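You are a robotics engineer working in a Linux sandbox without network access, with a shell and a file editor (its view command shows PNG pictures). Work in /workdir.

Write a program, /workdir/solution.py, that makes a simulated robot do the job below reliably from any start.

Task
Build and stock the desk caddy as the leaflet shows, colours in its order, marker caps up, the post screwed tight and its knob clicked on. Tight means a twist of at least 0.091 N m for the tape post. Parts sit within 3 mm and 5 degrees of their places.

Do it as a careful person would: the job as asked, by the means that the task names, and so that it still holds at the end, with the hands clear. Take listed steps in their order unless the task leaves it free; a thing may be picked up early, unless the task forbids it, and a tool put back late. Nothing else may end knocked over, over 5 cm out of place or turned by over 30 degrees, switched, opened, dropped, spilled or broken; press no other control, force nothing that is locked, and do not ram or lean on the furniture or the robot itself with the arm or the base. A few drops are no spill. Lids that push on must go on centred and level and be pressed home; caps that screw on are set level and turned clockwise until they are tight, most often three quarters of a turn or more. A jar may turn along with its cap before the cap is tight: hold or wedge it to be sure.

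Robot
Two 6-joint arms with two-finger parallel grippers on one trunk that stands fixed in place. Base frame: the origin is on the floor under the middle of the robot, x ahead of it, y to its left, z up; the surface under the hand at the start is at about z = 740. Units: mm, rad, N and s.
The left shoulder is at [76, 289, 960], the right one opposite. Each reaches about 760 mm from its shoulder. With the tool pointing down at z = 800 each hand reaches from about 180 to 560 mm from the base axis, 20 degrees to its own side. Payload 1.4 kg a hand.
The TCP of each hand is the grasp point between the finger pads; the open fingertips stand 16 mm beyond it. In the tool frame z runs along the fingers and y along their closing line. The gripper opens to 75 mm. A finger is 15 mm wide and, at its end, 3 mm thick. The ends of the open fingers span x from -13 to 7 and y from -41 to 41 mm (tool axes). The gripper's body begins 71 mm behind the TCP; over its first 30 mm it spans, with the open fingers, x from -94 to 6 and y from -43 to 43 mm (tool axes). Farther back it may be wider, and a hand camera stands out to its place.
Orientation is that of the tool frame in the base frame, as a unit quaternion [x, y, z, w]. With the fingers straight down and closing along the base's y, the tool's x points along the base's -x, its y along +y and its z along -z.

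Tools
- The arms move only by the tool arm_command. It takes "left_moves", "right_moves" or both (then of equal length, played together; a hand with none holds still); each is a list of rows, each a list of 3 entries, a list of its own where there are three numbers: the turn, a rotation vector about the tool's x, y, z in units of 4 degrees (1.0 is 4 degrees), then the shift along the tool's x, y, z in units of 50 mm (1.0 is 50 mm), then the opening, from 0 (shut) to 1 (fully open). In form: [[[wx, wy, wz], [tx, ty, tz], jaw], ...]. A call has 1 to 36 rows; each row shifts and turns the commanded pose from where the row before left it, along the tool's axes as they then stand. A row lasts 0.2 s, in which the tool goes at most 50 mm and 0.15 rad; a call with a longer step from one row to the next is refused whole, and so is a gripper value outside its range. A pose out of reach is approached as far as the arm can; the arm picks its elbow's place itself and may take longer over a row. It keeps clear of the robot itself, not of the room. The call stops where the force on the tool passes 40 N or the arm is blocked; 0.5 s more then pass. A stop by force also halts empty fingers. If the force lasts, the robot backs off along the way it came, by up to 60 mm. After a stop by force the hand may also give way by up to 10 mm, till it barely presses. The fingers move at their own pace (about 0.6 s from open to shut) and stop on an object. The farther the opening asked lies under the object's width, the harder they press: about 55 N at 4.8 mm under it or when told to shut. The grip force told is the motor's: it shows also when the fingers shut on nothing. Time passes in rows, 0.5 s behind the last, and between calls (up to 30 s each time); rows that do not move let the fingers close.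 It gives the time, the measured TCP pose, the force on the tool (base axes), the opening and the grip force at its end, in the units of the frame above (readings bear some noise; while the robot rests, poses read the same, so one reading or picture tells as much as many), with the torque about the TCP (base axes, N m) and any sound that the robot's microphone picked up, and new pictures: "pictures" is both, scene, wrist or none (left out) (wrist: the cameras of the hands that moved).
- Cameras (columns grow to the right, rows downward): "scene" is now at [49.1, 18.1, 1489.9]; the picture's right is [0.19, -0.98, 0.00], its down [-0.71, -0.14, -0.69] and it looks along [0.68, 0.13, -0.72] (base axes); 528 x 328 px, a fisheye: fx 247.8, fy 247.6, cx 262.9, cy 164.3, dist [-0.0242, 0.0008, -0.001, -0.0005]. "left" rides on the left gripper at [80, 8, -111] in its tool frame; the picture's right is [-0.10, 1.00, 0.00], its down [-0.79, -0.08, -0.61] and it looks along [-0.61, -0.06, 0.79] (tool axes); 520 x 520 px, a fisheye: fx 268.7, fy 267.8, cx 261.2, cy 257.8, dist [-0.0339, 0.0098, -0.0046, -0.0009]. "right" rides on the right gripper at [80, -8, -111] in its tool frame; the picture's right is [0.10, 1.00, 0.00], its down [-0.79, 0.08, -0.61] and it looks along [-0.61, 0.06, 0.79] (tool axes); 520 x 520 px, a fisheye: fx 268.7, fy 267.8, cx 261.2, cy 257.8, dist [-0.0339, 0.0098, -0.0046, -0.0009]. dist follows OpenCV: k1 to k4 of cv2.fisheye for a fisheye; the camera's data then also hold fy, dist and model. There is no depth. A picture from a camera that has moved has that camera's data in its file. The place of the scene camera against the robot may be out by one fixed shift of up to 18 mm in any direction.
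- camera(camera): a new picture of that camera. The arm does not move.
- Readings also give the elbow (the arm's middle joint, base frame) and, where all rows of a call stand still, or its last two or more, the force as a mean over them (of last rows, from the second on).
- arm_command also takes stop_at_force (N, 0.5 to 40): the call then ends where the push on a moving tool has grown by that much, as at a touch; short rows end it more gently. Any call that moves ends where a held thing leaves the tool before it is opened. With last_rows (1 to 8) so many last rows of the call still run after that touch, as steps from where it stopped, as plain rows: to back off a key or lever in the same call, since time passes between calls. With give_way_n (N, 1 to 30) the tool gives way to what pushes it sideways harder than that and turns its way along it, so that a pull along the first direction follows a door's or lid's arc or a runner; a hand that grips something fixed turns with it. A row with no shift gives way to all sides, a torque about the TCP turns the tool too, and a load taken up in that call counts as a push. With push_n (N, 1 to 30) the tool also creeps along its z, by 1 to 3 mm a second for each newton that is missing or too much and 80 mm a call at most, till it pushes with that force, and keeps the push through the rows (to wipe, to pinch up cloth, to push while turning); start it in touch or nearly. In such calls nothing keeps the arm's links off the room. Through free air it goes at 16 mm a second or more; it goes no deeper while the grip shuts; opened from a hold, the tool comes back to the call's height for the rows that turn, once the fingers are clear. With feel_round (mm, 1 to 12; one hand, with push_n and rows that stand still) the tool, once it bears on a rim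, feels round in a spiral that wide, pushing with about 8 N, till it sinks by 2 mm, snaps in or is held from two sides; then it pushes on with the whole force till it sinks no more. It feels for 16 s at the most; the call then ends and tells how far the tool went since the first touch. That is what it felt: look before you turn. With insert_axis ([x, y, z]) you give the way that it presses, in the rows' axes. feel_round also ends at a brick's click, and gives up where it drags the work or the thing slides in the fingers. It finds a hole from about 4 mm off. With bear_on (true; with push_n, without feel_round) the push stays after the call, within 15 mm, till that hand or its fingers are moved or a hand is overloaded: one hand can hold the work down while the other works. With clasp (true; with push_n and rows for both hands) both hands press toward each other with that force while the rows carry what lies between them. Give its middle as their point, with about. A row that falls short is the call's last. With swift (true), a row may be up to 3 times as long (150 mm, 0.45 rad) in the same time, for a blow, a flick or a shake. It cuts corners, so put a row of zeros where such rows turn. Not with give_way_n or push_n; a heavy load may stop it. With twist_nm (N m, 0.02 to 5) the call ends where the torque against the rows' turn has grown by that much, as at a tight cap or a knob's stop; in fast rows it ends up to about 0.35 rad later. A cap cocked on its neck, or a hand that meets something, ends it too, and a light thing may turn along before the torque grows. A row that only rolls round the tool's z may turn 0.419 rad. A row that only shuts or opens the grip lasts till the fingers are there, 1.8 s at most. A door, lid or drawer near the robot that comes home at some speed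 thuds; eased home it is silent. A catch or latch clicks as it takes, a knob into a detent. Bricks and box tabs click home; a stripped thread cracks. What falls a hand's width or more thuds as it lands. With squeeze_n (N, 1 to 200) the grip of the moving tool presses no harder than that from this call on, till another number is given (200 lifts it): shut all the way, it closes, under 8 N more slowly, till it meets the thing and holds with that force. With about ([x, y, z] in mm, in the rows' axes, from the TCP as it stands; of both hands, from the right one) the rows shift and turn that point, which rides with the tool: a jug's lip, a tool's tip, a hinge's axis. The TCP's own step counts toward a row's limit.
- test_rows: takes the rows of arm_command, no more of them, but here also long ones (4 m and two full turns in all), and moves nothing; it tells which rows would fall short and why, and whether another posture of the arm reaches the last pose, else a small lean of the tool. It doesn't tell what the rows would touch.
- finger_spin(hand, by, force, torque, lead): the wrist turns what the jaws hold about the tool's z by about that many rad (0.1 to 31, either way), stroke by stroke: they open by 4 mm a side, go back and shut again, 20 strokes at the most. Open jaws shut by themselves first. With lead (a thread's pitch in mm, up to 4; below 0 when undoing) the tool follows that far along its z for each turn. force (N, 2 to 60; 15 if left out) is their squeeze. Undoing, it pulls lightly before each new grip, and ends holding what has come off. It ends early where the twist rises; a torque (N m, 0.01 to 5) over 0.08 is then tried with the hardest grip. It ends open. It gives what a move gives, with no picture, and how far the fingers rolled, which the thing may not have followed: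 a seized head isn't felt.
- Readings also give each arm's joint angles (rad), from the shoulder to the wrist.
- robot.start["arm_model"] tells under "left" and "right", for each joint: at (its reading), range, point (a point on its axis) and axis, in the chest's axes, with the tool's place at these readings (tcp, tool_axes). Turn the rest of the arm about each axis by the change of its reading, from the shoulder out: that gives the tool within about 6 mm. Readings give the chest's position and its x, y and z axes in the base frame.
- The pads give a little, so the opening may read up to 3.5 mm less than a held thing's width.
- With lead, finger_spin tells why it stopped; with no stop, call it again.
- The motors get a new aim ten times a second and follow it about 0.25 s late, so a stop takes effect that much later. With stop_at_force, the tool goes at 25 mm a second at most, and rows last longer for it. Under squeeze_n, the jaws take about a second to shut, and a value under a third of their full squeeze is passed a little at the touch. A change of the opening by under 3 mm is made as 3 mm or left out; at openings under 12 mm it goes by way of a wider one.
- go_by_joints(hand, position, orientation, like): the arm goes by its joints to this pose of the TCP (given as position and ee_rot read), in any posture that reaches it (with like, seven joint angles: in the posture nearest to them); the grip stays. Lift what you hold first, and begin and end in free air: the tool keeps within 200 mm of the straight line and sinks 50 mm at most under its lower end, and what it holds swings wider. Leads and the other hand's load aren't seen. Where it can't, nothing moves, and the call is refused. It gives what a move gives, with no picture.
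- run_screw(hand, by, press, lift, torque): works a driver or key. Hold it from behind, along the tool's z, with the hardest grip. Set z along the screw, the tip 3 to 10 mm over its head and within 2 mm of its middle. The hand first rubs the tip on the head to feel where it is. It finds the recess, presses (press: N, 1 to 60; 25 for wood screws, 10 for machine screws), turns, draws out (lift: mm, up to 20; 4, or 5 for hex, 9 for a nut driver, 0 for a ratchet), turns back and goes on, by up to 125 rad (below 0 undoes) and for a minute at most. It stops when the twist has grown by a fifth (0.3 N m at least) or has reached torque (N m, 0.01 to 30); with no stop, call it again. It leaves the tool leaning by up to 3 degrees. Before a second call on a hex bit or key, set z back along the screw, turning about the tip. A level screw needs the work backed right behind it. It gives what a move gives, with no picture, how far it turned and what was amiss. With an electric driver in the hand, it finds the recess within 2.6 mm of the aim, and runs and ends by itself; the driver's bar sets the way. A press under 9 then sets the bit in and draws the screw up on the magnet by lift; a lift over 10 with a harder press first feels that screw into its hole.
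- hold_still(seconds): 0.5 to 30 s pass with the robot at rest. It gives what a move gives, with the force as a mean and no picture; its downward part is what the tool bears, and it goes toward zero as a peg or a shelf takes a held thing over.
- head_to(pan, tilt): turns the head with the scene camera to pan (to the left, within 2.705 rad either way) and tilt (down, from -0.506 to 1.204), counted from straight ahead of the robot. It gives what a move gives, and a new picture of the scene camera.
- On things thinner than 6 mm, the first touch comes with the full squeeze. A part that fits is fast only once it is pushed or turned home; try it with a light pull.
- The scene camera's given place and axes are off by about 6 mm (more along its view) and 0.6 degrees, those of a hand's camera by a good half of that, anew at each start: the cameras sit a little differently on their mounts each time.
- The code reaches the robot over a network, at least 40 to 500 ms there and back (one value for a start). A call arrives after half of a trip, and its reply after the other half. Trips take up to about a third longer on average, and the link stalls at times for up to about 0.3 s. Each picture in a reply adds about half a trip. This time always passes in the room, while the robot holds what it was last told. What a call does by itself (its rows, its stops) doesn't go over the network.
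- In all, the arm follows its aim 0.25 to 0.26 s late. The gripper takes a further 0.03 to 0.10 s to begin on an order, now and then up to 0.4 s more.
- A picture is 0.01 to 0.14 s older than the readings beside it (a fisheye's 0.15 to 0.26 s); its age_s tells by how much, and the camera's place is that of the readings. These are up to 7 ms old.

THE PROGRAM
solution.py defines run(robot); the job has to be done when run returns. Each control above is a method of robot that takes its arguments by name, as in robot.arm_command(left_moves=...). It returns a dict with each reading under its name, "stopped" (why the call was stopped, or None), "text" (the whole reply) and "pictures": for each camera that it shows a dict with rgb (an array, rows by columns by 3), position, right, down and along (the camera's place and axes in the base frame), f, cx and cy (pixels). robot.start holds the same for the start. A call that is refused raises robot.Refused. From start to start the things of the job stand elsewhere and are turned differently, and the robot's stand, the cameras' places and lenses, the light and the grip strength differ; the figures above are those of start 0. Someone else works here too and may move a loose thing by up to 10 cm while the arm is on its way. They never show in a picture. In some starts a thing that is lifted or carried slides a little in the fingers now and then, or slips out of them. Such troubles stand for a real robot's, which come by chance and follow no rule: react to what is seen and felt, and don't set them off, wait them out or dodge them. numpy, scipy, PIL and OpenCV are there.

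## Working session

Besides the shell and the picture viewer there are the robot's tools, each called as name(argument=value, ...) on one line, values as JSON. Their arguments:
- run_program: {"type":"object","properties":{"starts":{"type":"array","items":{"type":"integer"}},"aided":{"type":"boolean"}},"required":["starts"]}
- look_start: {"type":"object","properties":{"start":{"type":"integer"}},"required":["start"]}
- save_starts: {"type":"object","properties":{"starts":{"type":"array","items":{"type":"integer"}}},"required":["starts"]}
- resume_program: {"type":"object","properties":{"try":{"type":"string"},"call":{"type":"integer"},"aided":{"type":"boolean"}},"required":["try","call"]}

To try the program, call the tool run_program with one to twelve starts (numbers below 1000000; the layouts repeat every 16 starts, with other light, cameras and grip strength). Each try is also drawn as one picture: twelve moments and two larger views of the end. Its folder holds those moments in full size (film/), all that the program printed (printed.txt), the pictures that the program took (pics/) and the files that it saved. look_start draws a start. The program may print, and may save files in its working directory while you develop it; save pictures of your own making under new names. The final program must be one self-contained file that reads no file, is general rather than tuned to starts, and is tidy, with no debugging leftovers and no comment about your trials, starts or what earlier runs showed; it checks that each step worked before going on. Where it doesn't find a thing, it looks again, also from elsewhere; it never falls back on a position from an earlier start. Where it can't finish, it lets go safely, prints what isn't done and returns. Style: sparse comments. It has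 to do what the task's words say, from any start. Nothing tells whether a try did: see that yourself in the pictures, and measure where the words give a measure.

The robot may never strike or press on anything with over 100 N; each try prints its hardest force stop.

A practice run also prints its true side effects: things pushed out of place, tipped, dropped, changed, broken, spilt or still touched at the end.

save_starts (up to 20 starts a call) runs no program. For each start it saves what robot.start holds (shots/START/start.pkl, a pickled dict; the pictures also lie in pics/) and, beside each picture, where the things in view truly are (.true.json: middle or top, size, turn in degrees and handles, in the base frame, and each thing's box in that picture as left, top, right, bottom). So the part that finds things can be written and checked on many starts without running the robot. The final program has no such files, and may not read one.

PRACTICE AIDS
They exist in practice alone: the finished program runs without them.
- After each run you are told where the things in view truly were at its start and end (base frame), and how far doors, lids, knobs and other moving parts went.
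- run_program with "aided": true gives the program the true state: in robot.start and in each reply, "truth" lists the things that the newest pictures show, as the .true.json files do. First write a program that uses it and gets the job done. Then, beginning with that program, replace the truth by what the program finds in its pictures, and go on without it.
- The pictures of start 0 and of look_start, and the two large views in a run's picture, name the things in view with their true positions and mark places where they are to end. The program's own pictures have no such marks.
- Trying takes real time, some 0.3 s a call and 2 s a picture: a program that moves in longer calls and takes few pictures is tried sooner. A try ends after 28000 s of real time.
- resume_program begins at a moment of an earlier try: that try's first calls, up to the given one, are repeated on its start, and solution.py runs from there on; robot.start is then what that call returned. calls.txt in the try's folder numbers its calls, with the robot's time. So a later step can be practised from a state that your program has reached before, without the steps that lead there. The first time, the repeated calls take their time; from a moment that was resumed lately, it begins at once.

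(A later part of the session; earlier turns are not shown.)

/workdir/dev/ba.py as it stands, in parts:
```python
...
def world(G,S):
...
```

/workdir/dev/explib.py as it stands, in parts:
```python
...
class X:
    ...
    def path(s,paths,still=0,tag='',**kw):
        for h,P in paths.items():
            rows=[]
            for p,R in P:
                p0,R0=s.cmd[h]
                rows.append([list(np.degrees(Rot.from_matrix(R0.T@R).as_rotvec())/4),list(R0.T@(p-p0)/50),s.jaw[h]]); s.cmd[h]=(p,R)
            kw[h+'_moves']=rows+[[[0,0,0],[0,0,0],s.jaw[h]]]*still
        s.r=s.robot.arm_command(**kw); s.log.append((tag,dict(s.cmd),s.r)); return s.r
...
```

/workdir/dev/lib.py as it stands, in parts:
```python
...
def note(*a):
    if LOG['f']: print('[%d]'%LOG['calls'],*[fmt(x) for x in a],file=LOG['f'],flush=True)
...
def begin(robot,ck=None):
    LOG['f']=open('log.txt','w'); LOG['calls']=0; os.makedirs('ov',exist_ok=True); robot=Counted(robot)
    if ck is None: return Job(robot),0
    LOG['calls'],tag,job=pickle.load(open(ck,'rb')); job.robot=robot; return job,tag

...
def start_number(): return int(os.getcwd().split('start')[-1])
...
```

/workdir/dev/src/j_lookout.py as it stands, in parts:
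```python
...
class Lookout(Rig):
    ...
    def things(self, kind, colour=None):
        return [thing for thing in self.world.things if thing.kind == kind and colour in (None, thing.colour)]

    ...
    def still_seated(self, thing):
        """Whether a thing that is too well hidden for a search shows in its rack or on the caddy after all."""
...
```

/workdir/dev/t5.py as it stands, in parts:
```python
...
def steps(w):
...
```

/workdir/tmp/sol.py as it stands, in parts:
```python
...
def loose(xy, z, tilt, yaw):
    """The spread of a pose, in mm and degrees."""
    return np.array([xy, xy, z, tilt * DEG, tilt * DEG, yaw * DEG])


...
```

```bash
cd /workdir/dev; cat >> lib.py <<'EOF'
class Probing(Job):
    def take_step(s,i):
        if not s.attempt and i not in s.placed:
            st=s.steps[i]; g=s.world.add(st.kind,s.things(st.kind,st.colour)[0].colour,s.base,st.site.local,loose(1,1.5,1,1)); g.known=False
            try: note('PROBE absent',g,s.still_seated(g))
            finally: s.world.things.remove(g)
        super().take_step(i)
        t=s.placed[i]; t.known=False
        try: note('PROBE present',t,s.still_seated(t))
        finally: t.known=True
    def check_caddy(s):
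        super().check_caddy()
        if not getattr(s,'forced',0):
            s.forced=1
            for i in (1,3,8,13): s.placed.pop(i).known=False
EOF
cat > ../solution.py <<'EOF'
import sys; sys.path.insert(0,'/workdir/dev')
from lib import *
def run(robot):
    job,first=begin(robot)
    if start_number() in (416,418): job.__class__=Probing
    job.run()
EOF
```

```text
(no output)
```

run_program(starts=[416,418,420,422,423,424,425,426,427,428,430,431], aided=true)

```text
start 416: the program ran to its end; ended at 5101 s after 1888 calls; force stops 0; side effects: none; picture: runs/053_start416/film.png
truly, at the start (base frame, mm): caddy base middle [405.0, -30.0, 753.0], turned -88.0 degrees; long caddy wall middle [249.0, -31.0, 772.0], turned -103.0 degrees; long caddy wall middle [290.0, -40.0, 772.0], turned -103.0 degrees; caddy cross wall middle [461.0, 276.0, 777.0], turned -4.0 degrees; caddy cross wall middle [459.0, 238.0, 777.0], turned -4.0 degrees; caddy cross wall middle [456.0, 200.0, 777.0], turned -4.0 degrees; caddy cross wall middle [454.0, 162.0, 777.0], turned -4.0 degrees; marker plate middle [402.0, 345.0, 748.0], turned 175.0 degrees; red felt marker middle [480.0, -366.0, 805.0], turned -90.0 degrees; blue felt marker middle [480.0, -274.0, 805.0], turned -90.0 degrees; green felt marker middle [480.0, -320.0, 805.0], turned -90.0 degrees; yellow memo block middle [327.0, -243.0, 779.0], turned 116.0 degrees; pink memo block middle [298.0, 149.0, 779.0], turned -121.0 degrees; purple tape roll middle [396.0, -462.0, 747.0], turned 147.0 degrees; orange tape roll middle [396.0, -242.0, 747.0], turned -128.0 degrees; black tape roll middle [314.0, -467.0, 747.0], turned 156.0 degrees
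truly, at the end (base frame, mm): caddy base middle [403.0, -32.0, 753.0], turned -89.0 degrees; long caddy wall middle [377.0, 4.0, 775.0], turned -88.0 degrees; long caddy wall middle [428.0, 6.0, 776.0], turned -88.0 degrees; caddy cross wall middle [405.0, -76.0, 787.0], turned 2.0 degrees; caddy cross wall middle [402.0, 29.0, 787.0], turned 2.0 degrees; caddy cross wall middle [401.0, 58.0, 787.0], turned 2.0 degrees; caddy cross wall middle [400.0, 87.0, 787.0], turned 2.0 degrees; marker plate middle [405.0, -23.0, 806.0], turned 92.0 degrees; red felt marker middle [404.0, 9.0, 816.0], turned -28.0 degrees; blue felt marker middle [405.0, -24.0, 816.0], turned -13.0 degrees; green felt marker middle [406.0, -55.0, 816.0], turned -13.0 degrees; yellow memo block middle [399.0, 71.0, 793.0], turned -88.0 degrees; pink memo block middle [401.0, 45.0, 793.0], turned 92.0 degrees; purple tape roll middle [406.0, -139.0, 761.0], turned 72.0 degrees; orange tape roll middle [406.0, -139.0, 776.0], turned 148.0 degrees; black tape roll middle [406.0, -138.0, 791.0], turned 100.0 degrees
Giving up: the purple roll is not where it was
Not done: purple roll, yellow memo

start 418: the program ran to its end; ended at 3898 s after 1499 calls; force stops 0; side effects: none; picture: runs/053_start418/film.png
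truly, at the start (base frame, mm): caddy base middle [425.0, -135.0, 753.0], turned -87.0 degrees; long caddy wall middle [258.0, -142.0, 772.0], turned -106.0 degrees; long caddy wall middle [299.0, -154.0, 772.0], turned -106.0 degrees; caddy cross wall middle [443.0, 231.0, 777.0], turned -2.0 degrees; caddy cross wall middle [441.0, 193.0, 777.0], turned -2.0 degrees; caddy cross wall middle [439.0, 155.0, 777.0], turned -2.0 degrees; caddy cross wall middle [438.0, 117.0, 777.0], turned -2.0 degrees; marker plate middle [264.0, 151.0, 748.0], turned 106.0 degrees; red felt marker middle [438.0, -428.0, 805.0], turned -93.0 degrees; blue felt marker middle [443.0, -336.0, 805.0], turned -93.0 degrees; green felt marker middle [440.0, -382.0, 805.0], turned -93.0 degrees; yellow memo block middle [268.0, 318.0, 779.0], turned 156.0 degrees; pink memo block middle [536.0, 304.0, 779.0], turned 8.0 degrees; purple tape roll middle [210.0, -386.0, 747.0], turned -43.0 degrees; orange tape roll middle [281.0, -314.0, 747.0], turned 179.0 degrees; black tape roll middle [300.0, -515.0, 747.0], turned -139.0 degrees
truly, at the end (base frame, mm): caddy base middle [424.0, -136.0, 753.0], turned -87.0 degrees; long caddy wall middle [397.0, -99.0, 775.0], turned -87.0 degrees; long caddy wall middle [447.0, -97.0, 775.0], turned -87.0 degrees; caddy cross wall middle [418.0, -16.0, 787.0], turned 3.0 degrees; caddy cross wall middle [419.0, -45.0, 787.0], turned 3.0 degrees; caddy cross wall middle [420.0, -75.0, 787.0], turned 3.0 degrees; caddy cross wall middle [426.0, -180.0, 787.0], turned 3.0 degrees; marker plate middle [423.0, -128.0, 806.0], turned 93.0 degrees; red felt marker middle [421.0, -96.0, 815.0], turned 78.0 degrees; blue felt marker middle [422.0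, -127.0, 816.0], turned -87.0 degrees; green felt marker middle [424.0, -160.0, 815.0], turned 93.0 degrees; yellow memo block middle [418.0, -29.0, 793.0], turned 93.0 degrees; pink memo block middle [419.0, -59.0, 793.0], turned -87.0 degrees; purple tape roll middle [429.0, -242.0, 761.0], turned -66.0 degrees; orange tape roll middle [429.0, -241.0, 776.0], turned 136.0 degrees; black tape roll middle [429.0, -242.0, 791.0], turned -155.0 degrees
The caddy is built and stocked.

start 420: the program ran to its end; ended at 1584 s after 817 calls; force stops 0; side effects: none; picture: runs/053_start420/film.png
truly, at the start (base frame, mm): caddy base middle [473.0, 23.0, 753.0], turned -76.0 degrees; long caddy wall middle [305.0, 50.0, 772.0], turned -84.0 degrees; long caddy wall middle [346.0, 55.0, 772.0], turned -84.0 degrees; caddy cross wall middle [499.0, 388.0, 777.0], turned 4.0 degrees; caddy cross wall middle [502.0, 351.0, 777.0], turned 4.0 degrees; caddy cross wall middle [504.0, 313.0, 777.0], turned 4.0 degrees; caddy cross wall middle [507.0, 275.0, 777.0], turned 4.0 degrees; marker plate middle [329.0, 331.0, 748.0], turned -155.0 degrees; red felt marker middle [499.0, -262.0, 805.0], turned -97.0 degrees; blue felt marker middle [511.0, -170.0, 805.0], turned -97.0 degrees; green felt marker middle [505.0, -216.0, 805.0], turned -97.0 degrees; yellow memo block middle [600.0, 333.0, 779.0], turned 58.0 degrees; pink memo block middle [323.0, 202.0, 779.0], turned 88.0 degrees; purple tape roll middle [725.0, -216.0, 747.0], turned 99.0 degrees; orange tape roll middle [375.0, -244.0, 747.0], turned -53.0 degrees; black tape roll middle [275.0, -138.0, 747.0], turned -120.0 degrees
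truly, at the end (base frame, mm): caddy base middle [469.0, 19.0, 753.0], turned -79.0 degrees; long caddy wall middle [437.0, 50.0, 776.0], turned -78.0 degrees; long caddy wall middle [486.0, 61.0, 775.0], turned -78.0 degrees; caddy cross wall middle [478.0, -25.0, 787.0], turned 12.0 degrees; caddy cross wall middle [457.0, 78.0, 787.0], turned 12.0 degrees; caddy cross wall middle [451.0, 107.0, 787.0], turned 12.0 degrees; caddy cross wall middle [445.0, 135.0, 787.0], turned 12.0 degrees; marker plate middle [467.0, 27.0, 806.0], turned 102.0 degrees; red felt marker middle [460.0, 58.0, 816.0], turned -139.0 degrees; blue felt marker middle [467.0, 26.0, 815.0], turned -153.0 degrees; green felt marker middle [474.0, -5.0, 815.0], turned -123.0 degrees; yellow memo block middle [447.0, 122.0, 793.0], turned -78.0 degrees; pink memo block middle [452.0, 94.0, 793.0], turned 102.0 degrees; purple tape roll middle [490.0, -85.0, 761.0], turned 148.0 degrees; orange tape roll middle [491.0, -85.0, 776.0], turned 2.0 degrees; black tape roll middle [490.0, -84.0, 791.0], turned -15.0 degrees
The caddy is built and stocked.

start 422: the program ran to its end; ended at 1881 s after 792 calls; force stops 0; side effects: none; picture: runs/053_start422/film.png
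truly, at the start (base frame, mm): caddy base middle [485.0, 99.0, 753.0], turned -83.0 degrees; long caddy wall middle [290.0, 134.0, 772.0], turned -79.0 degrees; long caddy wall middle [331.0, 142.0, 772.0], turned -79.0 degrees; caddy cross wall middle [414.0, 409.0, 777.0], turned 27.0 degrees; caddy cross wall middle [431.0, 375.0, 777.0], turned 27.0 degrees; caddy cross wall middle [448.0, 341.0, 777.0], turned 27.0 degrees; caddy cross wall middle [466.0, 307.0, 777.0], turned 27.0 degrees; marker plate middle [290.0, 461.0, 748.0], turned -31.0 degrees; red felt marker middle [530.0, -216.0, 805.0], turned -90.0 degrees; blue felt marker middle [530.0, -124.0, 805.0], turned -90.0 degrees; green felt marker middle [530.0, -170.0, 805.0], turned -90.0 degrees; yellow memo block middle [310.0, 306.0, 779.0], turned -141.0 degrees; pink memo block middle [636.0, 432.0, 779.0], turned -93.0 degrees; purple tape roll middle [354.0, -86.0, 747.0], turned 179.0 degrees; orange tape roll middle [281.0, -94.0, 747.0], turned 48.0 degrees; black tape roll middle [656.0, -209.0, 747.0], turned -94.0 degrees
truly, at the end (base frame, mm): caddy base middle [484.0, 96.0, 753.0], turned -84.0 degrees; long caddy wall middle [456.0, 130.0, 776.0], turned -84.0 degrees; long caddy wall middle [506.0, 135.0, 775.0], turned -84.0 degrees; caddy cross wall middle [489.0, 51.0, 787.0], turned 5.0 degrees; caddy cross wall middle [479.0, 156.0, 787.0], turned 6.0 degrees; caddy cross wall middle [476.0, 185.0, 787.0], turned 6.0 degrees; caddy cross wall middle [473.0, 214.0, 787.0], turned 6.0 degrees; marker plate middle [484.0, 103.0, 806.0], turned -85.0 degrees; red felt marker middle [481.0, 135.0, 815.0], turned 6.0 degrees; blue felt marker middle [484.0, 102.0, 815.0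], turned -145.0 degrees; green felt marker middle [487.0, 70.0, 816.0], turned -160.0 degrees; yellow memo block middle [473.0, 200.0, 793.0], turned -85.0 degrees; pink memo block middle [476.0, 171.0, 793.0], turned -85.0 degrees; purple tape roll middle [494.0, -10.0, 761.0], turned -177.0 degrees; black tape roll middle [495.0, -10.0, 791.0], turned -145.0 degrees; white tape roll middle [495.0, -10.0, 806.0], turned -172.0 degrees
The caddy is built and stocked.

start 423: the program ran to its end; ended at 1996 s after 878 calls; force stops 0; side effects: none; picture: runs/053_start423/film.png
truly, at the start (base frame, mm): caddy base middle [544.0, -81.0, 753.0], turned -87.0 degrees; long caddy wall middle [367.0, 44.0, 772.0], turned -98.0 degrees; long caddy wall middle [409.0, 38.0, 772.0], turned -98.0 degrees; caddy cross wall middle [549.0, 266.0, 777.0], turned -3.0 degrees; caddy cross wall middle [547.0, 228.0, 777.0], turned -3.0 degrees; caddy cross wall middle [545.0, 190.0, 777.0], turned -3.0 degrees; caddy cross wall middle [544.0, 152.0, 777.0], turned -3.0 degrees; marker plate middle [647.0, 325.0, 748.0], turned 90.0 degrees; red felt marker middle [551.0, -367.0, 805.0], turned -78.0 degrees; blue felt marker middle [532.0, -277.0, 805.0], turned -78.0 degrees; green felt marker middle [542.0, -322.0, 805.0], turned -78.0 degrees; yellow memo block middle [455.0, 193.0, 779.0], turned 136.0 degrees; pink memo block middle [305.0, 233.0, 779.0], turned -168.0 degrees; purple tape roll middle [313.0, -372.0, 747.0], turned 59.0 degrees; orange tape roll middle [426.0, -177.0, 747.0], turned -135.0 degrees; black tape roll middle [355.0, -293.0, 747.0], turned 63.0 degrees
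truly, at the end (base frame, mm): caddy base middle [544.0, -78.0, 753.0], turned -88.0 degrees; long caddy wall middle [518.0, -42.0, 776.0], turned -88.0 degrees; long caddy wall middle [568.0, -40.0, 775.0], turned -88.0 degrees; caddy cross wall middle [539.0, 40.0, 787.0], turned 2.0 degrees; caddy cross wall middle [540.0, 11.0, 787.0], turned 2.0 degrees; caddy cross wall middle [542.0, -18.0, 787.0], turned 2.0 degrees; caddy cross wall middle [546.0, -123.0, 787.0], turned -178.0 degrees; marker plate middle [544.0, -71.0, 806.0], turned 92.0 degrees; red felt marker middle [543.0, -39.0, 816.0], turned -12.0 degrees; blue felt marker middle [544.0, -71.0, 816.0], turned -12.0 degrees; green felt marker middle [545.0, -104.0, 815.0], turned -28.0 degrees; yellow memo block middle [540.0, 26.0, 793.0], turned 92.0 degrees; pink memo block middle [541.0, -4.0, 793.0], turned 92.0 degrees; purple tape roll middle [548.0, -185.0, 761.0], turned -11.0 degrees; orange tape roll middle [549.0, -185.0, 776.0], turned -177.0 degrees; black tape roll middle [549.0, -184.0, 791.0], turned -172.0 degrees
The caddy is built and stocked.

start 424: the program ran to its end; ended at 1652 s after 806 calls; force stops 0; side effects: none; picture: runs/053_start424/film.png
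truly, at the start (base frame, mm): caddy base middle [421.0, -34.0, 753.0], turned -95.0 degrees; long caddy wall middle [214.0, 20.0, 772.0], turned -88.0 degrees; long caddy wall middle [256.0, 22.0, 772.0], turned -88.0 degrees; caddy cross wall middle [455.0, 337.0, 777.0], turned 0.0 degrees; caddy cross wall middle [455.0, 299.0, 777.0], turned 0.0 degrees; caddy cross wall middle [455.0, 261.0, 777.0], turned 0.0 degrees; caddy cross wall middle [455.0, 223.0, 777.0], turned 0.0 degrees; marker plate middle [334.0, 339.0, 748.0], turned -119.0 degrees; red felt marker middle [450.0, -307.0, 805.0], turned -61.0 degrees; blue felt marker middle [406.0, -226.0, 805.0], turned -61.0 degrees; green felt marker middle [428.0, -266.0, 805.0], turned -61.0 degrees; yellow memo block middle [462.0, 153.0, 779.0], turned 74.0 degrees; pink memo block middle [326.0, 234.0, 779.0], turned 129.0 degrees; purple tape roll middle [300.0, -345.0, 747.0], turned -26.0 degrees; orange tape roll middle [234.0, -218.0, 747.0], turned 55.0 degrees; black tape roll middle [420.0, -396.0, 747.0], turned -134.0 degrees
truly, at the end (base frame, mm): caddy base middle [418.0, -36.0, 753.0], turned -97.0 degrees; long caddy wall middle [398.0, 4.0, 775.0], turned -97.0 degrees; long caddy wall middle [448.0, -2.0, 775.0], turned -97.0 degrees; caddy cross wall middle [413.0, -80.0, 787.0], turned -7.0 degrees; caddy cross wall middle [425.0, 24.0, 787.0], turned -6.0 degrees; caddy cross wall middle [428.0, 53.0, 787.0], turned -6.0 degrees; caddy cross wall middle [432.0, 82.0, 787.0], turned -7.0 degrees; marker plate middle [419.0, -27.0, 806.0], turned 84.0 degrees; red felt marker middle [423.0, 4.0, 815.0], turned 69.0 degrees; blue felt marker middle [419.0, -28.0, 816.0],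 turned 9.0 degrees; green felt marker middle [415.0, -59.0, 815.0], turned 9.0 degrees; yellow memo block middle [430.0, 67.0, 793.0], turned -96.0 degrees; pink memo block middle [426.0, 40.0, 793.0], turned 83.0 degrees; purple tape roll middle [406.0, -141.0, 761.0], turned -17.0 degrees; orange tape roll middle [407.0, -141.0, 776.0], turned -10.0 degrees; black tape roll middle [406.0, -142.0, 791.0], turned -141.0 degrees
The caddy is built and stocked.

start 425: the program ran to its end; ended at 1622 s after 786 calls; force stops 0; side effects: none; picture: runs/053_start425/film.png
truly, at the start (base frame, mm): caddy base middle [493.0, 114.0, 753.0], turned -85.0 degrees; long caddy wall middle [310.0, 95.0, 772.0], turned -108.0 degrees; long caddy wall middle [350.0, 82.0, 772.0], turned -108.0 degrees; caddy cross wall middle [554.0, 414.0, 777.0], turned 15.0 degrees; caddy cross wall middle [564.0, 378.0, 777.0], turned 15.0 degrees; caddy cross wall middle [573.0, 341.0, 777.0], turned 15.0 degrees; caddy cross wall middle [583.0, 304.0, 777.0], turned 15.0 degrees; marker plate middle [351.0, 409.0, 748.0], turned -107.0 degrees; red felt marker middle [496.0, -246.0, 805.0], turned -101.0 degrees; blue felt marker middle [513.0, -156.0, 805.0], turned -101.0 degrees; green felt marker middle [505.0, -201.0, 805.0], turned -101.0 degrees; yellow memo block middle [280.0, 234.0, 779.0], turned 56.0 degrees; pink memo block middle [406.0, 296.0, 779.0], turned -2.0 degrees; purple tape roll middle [264.0, -151.0, 747.0], turned 111.0 degrees; orange tape roll middle [298.0, -239.0, 747.0], turned -26.0 degrees; black tape roll middle [333.0, -105.0, 747.0], turned 96.0 degrees
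truly, at the end (base frame, mm): caddy base middle [504.0, 107.0, 753.0], turned -85.0 degrees; long caddy wall middle [476.0, 142.0, 776.0], turned -85.0 degrees; caddy cross wall middle [494.0, 226.0, 787.0], turned 5.0 degrees; caddy cross wall middle [496.0, 197.0, 787.0], turned 5.0 degrees; caddy cross wall middle [499.0, 168.0, 787.0], turned 5.0 degrees; caddy cross wall middle [508.0, 63.0, 787.0], turned 5.0 degrees; marker plate middle [503.0, 115.0, 806.0], turned -86.0 degrees; red felt marker middle [501.0, 147.0, 815.0], turned -130.0 degrees; blue felt marker middle [502.0, 114.0, 815.0], turned -160.0 degrees; green felt marker middle [505.0, 82.0, 816.0], turned -145.0 degrees; yellow memo block middle [495.0, 211.0, 793.0], turned 95.0 degrees; pink memo block middle [496.0, 183.0, 793.0], turned 95.0 degrees; purple tape roll middle [513.0, 1.0, 761.0], turned 40.0 degrees; orange tape roll middle [513.0, 2.0, 776.0], turned -67.0 degrees; black tape roll middle [514.0, 2.0, 791.0], turned 102.0 degrees; white tape roll middle [513.0, 2.0, 806.0], turned 144.0 degrees
The caddy is built and stocked.

start 426: the program ran to its end; ended at 1653 s after 857 calls; force stops 0; side effects: none; picture: runs/053_start426/film.png
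truly, at the start (base frame, mm): caddy base middle [437.0, 44.0, 753.0], turned 84.0 degrees; long caddy wall middle [268.0, 89.0, 772.0], turned -97.0 degrees; long caddy wall middle [310.0, 83.0, 772.0], turned -97.0 degrees; caddy cross wall middle [461.0, 385.0, 777.0], turned 4.0 degrees; caddy cross wall middle [464.0, 347.0, 777.0], turned 4.0 degrees; caddy cross wall middle [466.0, 309.0, 777.0], turned 4.0 degrees; caddy cross wall middle [468.0, 271.0, 777.0], turned 4.0 degrees; marker plate middle [254.0, 288.0, 748.0], turned 47.0 degrees; red felt marker middle [426.0, -322.0, 805.0], turned -90.0 degrees; blue felt marker middle [425.0, -230.0, 805.0], turned -90.0 degrees; green felt marker middle [426.0, -276.0, 805.0], turned -90.0 degrees; yellow memo block middle [191.0, 102.0, 779.0], turned 175.0 degrees; pink memo block middle [295.0, 414.0, 779.0], turned -31.0 degrees; purple tape roll middle [341.0, -228.0, 747.0], turned 69.0 degrees; orange tape roll middle [328.0, -92.0, 747.0], turned 122.0 degrees; black tape roll middle [509.0, -352.0, 747.0], turned 114.0 degrees
truly, at the end (base frame, mm): caddy base middle [434.0, 44.0, 753.0], turned 84.0 degrees; long caddy wall middle [406.0, 9.0, 775.0], turned 84.0 degrees; long caddy wall middle [455.0, 5.0, 775.0], turned 84.0 degrees; caddy cross wall middle [439.0, 89.0, 787.0], turned -6.0 degrees; caddy cross wall middle [428.0, -16.0, 787.0], turned -6.0 degrees; caddy cross wall middle [425.0, -46.0, 787.0], turned -6.0 degrees; caddy cross wall middle [422.0, -74.0, 787.0], turned -6.0 degrees; marker plate middle [434.0, 37.0, 806.0], turned -96.0 degrees; red felt marker middle [431.0, 4.0, 815.0], turned -111.0 degrees; blue felt marker middle [433.0, 37.0, 815.0], turned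 -110.0 degrees; green felt marker middle [437.0, 69.0, 816.0], turned -110.0 degrees; yellow memo block middle [422.0, -61.0, 793.0], turned -96.0 degrees; pink memo block middle [426.0, -29.0, 793.0], turned -96.0 degrees; purple tape roll middle [445.0, 149.0, 761.0], turned 18.0 degrees; orange tape roll middle [444.0, 149.0, 776.0], turned -76.0 degrees; black tape roll middle [445.0, 150.0, 791.0], turned 114.0 degrees
The caddy is built and stocked.

start 427: the program ran to its end; ended at 1586 s after 824 calls; force stops 0; side effects: none; picture: runs/053_start427/film.png
truly, at the start (base frame, mm): caddy base middle [534.0, -22.0, 753.0], turned -93.0 degrees; long caddy wall middle [359.0, 13.0, 772.0], turned -100.0 degrees; long caddy wall middle [400.0, 5.0, 772.0], turned -100.0 degrees; caddy cross wall middle [581.0, 320.0, 777.0], turned -9.0 degrees; caddy cross wall middle [575.0, 283.0, 777.0], turned -9.0 degrees; caddy cross wall middle [569.0, 245.0, 777.0], turned -9.0 degrees; caddy cross wall middle [563.0, 207.0, 777.0], turned -9.0 degrees; marker plate middle [413.0, 336.0, 748.0], turned -29.0 degrees; red felt marker middle [544.0, -382.0, 805.0], turned -88.0 degrees; blue felt marker middle [541.0, -290.0, 805.0], turned -88.0 degrees; green felt marker middle [543.0, -336.0, 805.0], turned -88.0 degrees; yellow memo block middle [361.0, 223.0, 779.0], turned 83.0 degrees; pink memo block middle [301.0, 333.0, 779.0], turned 121.0 degrees; purple tape roll middle [462.0, -374.0, 747.0], turned -65.0 degrees; orange tape roll middle [315.0, -313.0, 747.0], turned 59.0 degrees; black tape roll middle [320.0, -436.0, 747.0], turned 131.0 degrees
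truly, at the end (base frame, mm): caddy base middle [531.0, -21.0, 753.0], turned -95.0 degrees; long caddy wall middle [559.0, 15.0, 775.0], turned -95.0 degrees; long caddy wall middle [509.0, 19.0, 775.0], turned -95.0 degrees; caddy cross wall middle [541.0, 98.0, 787.0], turned -5.0 degrees; caddy cross wall middle [538.0, 69.0, 787.0], turned -5.0 degrees; caddy cross wall middle [536.0, 41.0, 787.0], turned -5.0 degrees; caddy cross wall middle [526.0, -64.0, 787.0], turned -5.0 degrees; marker plate middle [531.0, -12.0, 806.0], turned 85.0 degrees; red felt marker middle [533.0, 19.0, 815.0], turned 40.0 degrees; blue felt marker middle [531.0, -12.0, 816.0], turned -20.0 degrees; green felt marker middle [528.0, -45.0, 816.0], turned -20.0 degrees; yellow memo block middle [539.0, 83.0, 793.0], turned 85.0 degrees; pink memo block middle [536.0, 54.0, 793.0], turned 86.0 degrees; purple tape roll middle [522.0, -126.0, 761.0], turned -56.0 degrees; orange tape roll middle [521.0, -126.0, 776.0], turned -21.0 degrees; black tape roll middle [522.0, -126.0, 791.0], turned 51.0 degrees
The caddy is built and stocked.

start 428: the program ran to its end; ended at 1408 s after 755 calls; force stops 0; side effects: none; picture: runs/053_start428/film.png
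truly, at the start (base frame, mm): caddy base middle [467.0, 129.0, 753.0], turned -99.0 degrees; long caddy wall middle [297.0, 164.0, 772.0], turned -90.0 degrees; long caddy wall middle [339.0, 164.0, 772.0], turned -90.0 degrees; caddy cross wall middle [574.0, 472.0, 777.0], turned -27.0 degrees; caddy cross wall middle [556.0, 438.0, 777.0], turned -27.0 degrees; caddy cross wall middle [539.0, 404.0, 777.0], turned -27.0 degrees; caddy cross wall middle [522.0, 370.0, 777.0], turned -27.0 degrees; marker plate middle [315.0, 489.0, 748.0], turned 155.0 degrees; red felt marker middle [512.0, -199.0, 805.0], turned -96.0 degrees; blue felt marker middle [521.0, -108.0, 805.0], turned -96.0 degrees; green felt marker middle [517.0, -153.0, 805.0], turned -96.0 degrees; yellow memo block middle [346.0, 336.0, 779.0], turned 64.0 degrees; pink memo block middle [422.0, 421.0, 779.0], turned 11.0 degrees; purple tape roll middle [330.0, -302.0, 747.0], turned 13.0 degrees; orange tape roll middle [319.0, -94.0, 747.0], turned -61.0 degrees; black tape roll middle [428.0, -182.0, 747.0], turned 136.0 degrees
truly, at the end (base frame, mm): caddy base middle [468.0, 126.0, 753.0], turned -99.0 degrees; long caddy wall middle [448.0, 167.0, 775.0], turned -99.0 degrees; long caddy wall middle [498.0, 159.0, 775.0], turned -99.0 degrees; caddy cross wall middle [460.0, 82.0, 787.0], turned -9.0 degrees; caddy cross wall middle [477.0, 186.0, 787.0], turned -9.0 degrees; caddy cross wall middle [481.0, 215.0, 787.0], turned -9.0 degrees; caddy cross wall middle [485.0, 244.0, 787.0], turned -9.0 degrees; marker plate middle [468.0, 134.0, 806.0], turned -99.0 degrees; red felt marker middle [473.0, 166.0, 815.0], turned -128.0 degrees; blue felt marker middle [467.0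, 133.0, 815.0], turned -128.0 degrees; green felt marker middle [463.0, 102.0, 816.0], turned -144.0 degrees; yellow memo block middle [483.0, 231.0, 793.0], turned 81.0 degrees; pink memo block middle [478.0, 202.0, 793.0], turned 81.0 degrees; purple tape roll middle [452.0, 21.0, 761.0], turned -58.0 degrees; orange tape roll middle [451.0, 22.0, 776.0], turned 113.0 degrees; black tape roll middle [451.0, 22.0, 791.0], turned -18.0 degrees
The caddy is built and stocked.

start 430: the program ran to its end; ended at 1536 s after 757 calls; force stops 0; side effects: none; picture: runs/053_start430/film.png
truly, at the start (base frame, mm): caddy base middle [464.0, 97.0, 753.0], turned -101.0 degrees; long caddy wall middle [298.0, 74.0, 772.0], turned -85.0 degrees; long caddy wall middle [340.0, 77.0, 772.0], turned -85.0 degrees; caddy cross wall middle [519.0, 412.0, 777.0], turned -38.0 degrees; caddy cross wall middle [496.0, 382.0, 777.0], turned -38.0 degrees; caddy cross wall middle [473.0, 353.0, 777.0], turned -38.0 degrees; caddy cross wall middle [449.0, 323.0, 777.0], turned -38.0 degrees; marker plate middle [329.0, 405.0, 748.0], turned -171.0 degrees; red felt marker middle [496.0, -200.0, 805.0], turned -101.0 degrees; blue felt marker middle [513.0, -110.0, 805.0], turned -101.0 degrees; green felt marker middle [504.0, -155.0, 805.0], turned -101.0 degrees; yellow memo block middle [339.0, 230.0, 779.0], turned 161.0 degrees; pink memo block middle [255.0, 282.0, 779.0], turned 170.0 degrees; purple tape roll middle [345.0, -190.0, 747.0], turned 10.0 degrees; orange tape roll middle [413.0, -197.0, 747.0], turned -175.0 degrees; black tape roll middle [397.0, -118.0, 747.0], turned 152.0 degrees
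truly, at the end (base frame, mm): caddy base middle [464.0, 98.0, 753.0], turned -102.0 degrees; long caddy wall middle [447.0, 139.0, 775.0], turned -102.0 degrees; long caddy wall middle [496.0, 129.0, 776.0], turned -102.0 degrees; caddy cross wall middle [483.0, 186.0, 787.0], turned -12.0 degrees; caddy cross wall middle [489.0, 214.0, 787.0], turned -12.0 degrees; caddy cross wall middle [477.0, 157.0, 787.0], turned -12.0 degrees; caddy cross wall middle [455.0, 54.0, 787.0], turned -12.0 degrees; marker plate middle [467.0, 104.0, 806.0], turned 78.0 degrees; red felt marker middle [473.0, 135.0, 815.0], turned -132.0 degrees; blue felt marker middle [466.0, 104.0, 815.0], turned -147.0 degrees; green felt marker middle [459.0, 72.0, 815.0], turned -162.0 degrees; yellow memo block middle [486.0, 199.0, 793.0], turned 78.0 degrees; pink memo block middle [478.0, 172.0, 793.0], turned -102.0 degrees; purple tape roll middle [442.0, -7.0, 761.0], turned -46.0 degrees; black tape roll middle [443.0, -6.0, 791.0], turned -131.0 degrees; white tape roll middle [443.0, -6.0, 806.0], turned -166.0 degrees
The caddy is built and stocked.

start 431: the program ran to its end; ended at 1668 s after 779 calls; force stops 0; side effects: none; picture: runs/053_start431/film.png
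truly, at the start (base frame, mm): caddy base middle [424.0, 68.0, 753.0], turned -87.0 degrees; long caddy wall middle [244.0, 157.0, 772.0], turned -91.0 degrees; long caddy wall middle [286.0, 157.0, 772.0], turned -91.0 degrees; caddy cross wall middle [439.0, 368.0, 777.0], turned -9.0 degrees; caddy cross wall middle [433.0, 331.0, 777.0], turned -9.0 degrees; caddy cross wall middle [427.0, 293.0, 777.0], turned -9.0 degrees; caddy cross wall middle [421.0, 255.0, 777.0], turned -9.0 degrees; marker plate middle [307.0, 376.0, 748.0], turned 88.0 degrees; red felt marker middle [439.0, -235.0, 805.0], turned -86.0 degrees; blue felt marker middle [433.0, -143.0, 805.0], turned -86.0 degrees; green felt marker middle [436.0, -189.0, 805.0], turned -86.0 degrees; yellow memo block middle [217.0, 304.0, 779.0], turned 131.0 degrees; pink memo block middle [534.0, 297.0, 779.0], turned -103.0 degrees; purple tape roll middle [233.0, -322.0, 747.0], turned -95.0 degrees; orange tape roll middle [214.0, -194.0, 747.0], turned -89.0 degrees; black tape roll middle [361.0, -171.0, 747.0], turned 171.0 degrees
truly, at the end (base frame, mm): caddy base middle [422.0, 64.0, 753.0], turned -88.0 degrees; long caddy wall middle [395.0, 100.0, 776.0], turned -87.0 degrees; long caddy wall middle [445.0, 103.0, 775.0], turned -87.0 degrees; caddy cross wall middle [424.0, 20.0, 787.0], turned 2.0 degrees; caddy cross wall middle [419.0, 125.0, 787.0], turned 2.0 degrees; caddy cross wall middle [418.0, 154.0, 787.0], turned 3.0 degrees; caddy cross wall middle [417.0, 183.0, 787.0], turned 2.0 degrees; marker plate middle [422.0, 72.0, 806.0], turned -87.0 degrees; red felt marker middle [420.0, 104.0, 815.0], turned -162.0 degrees; blue felt marker middle [421.0, 72.0,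 815.0], turned -117.0 degrees; green felt marker middle [423.0, 40.0, 816.0], turned -162.0 degrees; yellow memo block middle [416.0, 169.0, 793.0], turned 93.0 degrees; pink memo block middle [418.0, 140.0, 793.0], turned 93.0 degrees; purple tape roll middle [426.0, -42.0, 761.0], turned -78.0 degrees; orange tape roll middle [426.0, -41.0, 776.0], turned -133.0 degrees; black tape roll middle [427.0, -42.0, 791.0], turned 86.0 degrees
The caddy is built and stocked.
```

```bash
cd /workdir; ls; md5sum solution.py dev/old/solution_049.py; ls runs | tail -30
```

```text
dev
pics
runs
shots
solution.py
start0
tmp
09491d2e1e984cabdb46b021a3c03b40  solution.py
d2a631ab873fa951ccbafd40ccc22c2a  dev/old/solution_049.py
050_start329
050_start331
051_start327
051_start343
051_start359
051_start375
052_start400
052_start401
052_start402
052_start403
052_start404
052_start405
052_start406
052_start407
052_start409
052_start410
052_start411
052_start413
053_start416
053_start418
053_start420
053_start422
053_start423
053_start424
053_start425
053_start426
053_start427
053_start428
053_start430
053_start431
```

```bash
cd /workdir/dev; cat tr.sh; bash tr.sh 53 2>&1 | head -120
```

```text
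for d in /workdir/runs/$(printf %03d $1)_*; do echo == $(basename $d) $(stat -c %y $d/log.txt | cut -c12-19); grep -E "TROUBLE|STOPPED|SHORT|doubts \[.+\]|find again|seek|check |ODD|Error" $d/log.txt | grep -v "'snap'}" | cut -c1-${3:-130} | awk '{k=$0; sub(/^\[[0-9]+\]/,"",k); if (k!=p) print; p=k}' | head -${2:-12}; done
== 053_start416 11:22:10
[1285] find again long wall (0.1 0.1 0.1 0.1 0.1 0.1 0.1 0.1 0.1 0.0 0.0 0.0 0.0 0.0 0.0 0.0 0.0 0.0 0.0 0.0 0.0 -0.0 -0.0 -0.0 -0
[1339] find again cross wall (0.1 0.1 0.1 0.1 0.1 0.1 0.1 0.1 0.1 0.1 0.1 0.1 0.1 0.1 0.1 0.1 0.1 0.0 0.0 0.0 0.0 0.0 0.0 0.0 0.0 
[1387] find again purple roll (0.2) (0.1 1.0 -0.2 402.1 -1.0 0.0 -0.2 -133.3 -0.2 0.2 1.0 745.9)
[1392] TROUBLE the purple roll is not where it was
[1409] find again purple roll (0.2) (-0.0 -1.0 -0.1 403.3 1.0 -0.0 -0.2 -133.9 0.2 -0.1 1.0 745.0)
[1412] TROUBLE the purple roll is not where it was
[1429] find again purple roll (0.1 0.1 0.1 0.1 0.1 0.1 0.1 0.1 0.1 0.0 0.0 0.0 0.0 0.0 0.0) False
[1462] find again purple roll (0.1 0.1 0.1 0.1 0.1 0.1 0.1 0.1 0.1 0.1 0.1 0.1 0.1 0.0 0.0 0.0 0.0 0.0 0.0 0.0 0.0 0.0 0.0 0.0 0.0
[1462] TROUBLE the purple roll is nowhere to be seen
[1477] find again purple roll (0.1 0.1 0.1 0.1 0.1 0.1 0.1 0.1 0.1 0.1 0.1 0.1) False
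[1510] find again purple roll (0.1 0.1 0.1 0.1 0.1 0.1 0.1 0.1 0.1 0.1 0.1 0.1 0.1 0.0 0.0 0.0 0.0 0.0 0.0 0.0 0.0 0.0 0.0) False
[1510] TROUBLE the purple roll is nowhere to be seen
== 053_start418 11:06:26
[450] ODD {'heard': 'thud', 'stopped in row 6 (right hand)': 'the held thing left the tool; the commanded pose is now the measured
[450] STOPPED stopped in row 6 (right hand): the held thing left the tool; the commanded pose is now the measured one
[450] TROUBLE the post has slipped out of the hand
[470] find again post (0.4) (0.0 -0.9 -0.5 290.6 0.0 0.5 -0.9 -434.9 1.0 0.0 0.0 753.2)
[1310] find again long wall (0.1 0.1 0.1 0.1 0.1 0.1 0.1 0.1 0.0 0.0 0.0 0.0 0.0 0.0 0.0 0.0 0.0 0.0 0.0 0.0 0.0 0.0 0.0 0.0 0.0 -
[1364] find again cross wall (0.1 0.1 0.1 0.1 0.1 0.1 0.1 0.1 0.1 0.1 0.1 0.1 0.1 0.1 0.1 0.1 0.1 0.1 0.1 0.0 0.0 0.0 0.0 0.0 0.0 
[1420] find again purple roll (0.1 0.1 0.1 0.1 0.1 0.1 0.1 0.1 0.1 0.1 0.0 0.0 0.0) False
[1471] find again yellow memo (0.2) (0.1 1.0 -0.0 421.5 -1.0 0.1 -0.0 -28.0 -0.0 0.0 1.0 753.0)
== 053_start420 10:41:09
== 053_start422 10:45:28
[191] TROUBLE the plate is not where it was
[206] find again plate (0.5) (0.9 0.5 0.0 364.3 -0.5 0.9 0.0 490.8 0.0 0.0 1.0 740.0)
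== 053_start423 10:45:36
[243] ODD {'stopped in row 6 (left hand)': 'the held thing left the tool; the commanded pose is now the measured one'}
[243] STOPPED stopped in row 6 (left hand): the held thing left the tool; the commanded pose is now the measured one
[243] TROUBLE the plate has slipped out of the hand
[263] find again plate (0.4) (-0.0 -1.0 0.0 403.9 1.0 -0.0 -0.0 301.6 0.0 0.0 1.0 740.0)
== 053_start424 10:40:44
[227] TROUBLE the post is not where it was
[242] find again post (0.5) (-0.0 0.9 0.4 513.5 -0.0 -0.4 0.9 -309.0 1.0 0.0 0.0 753.2)
== 053_start425 10:41:27
[207] TROUBLE the plate is held up
== 053_start426 10:39:10
[644] TROUBLE the yellow memo is not where it was
[661] find again yellow memo (0.5) (-1.0 -0.0 0.0 188.4 0.0 -1.0 0.0 98.6 0.0 0.0 1.0 740.0)
[667] TROUBLE the yellow memo is not where it was
[684] find again yellow memo (0.6) (1.0 0.1 0.0 188.1 -0.1 1.0 0.0 98.7 0.0 0.0 1.0 740.0)
== 053_start427 10:39:11
[537] TROUBLE the purple roll is not where it was
[552] find again purple roll (0.6) (-1.0 -0.0 0.0 422.7 0.0 -1.0 0.0 -333.2 0.0 0.0 1.0 740.0)
== 053_start428 10:36:43
== 053_start430 10:36:26
== 053_start431 10:40:10
```

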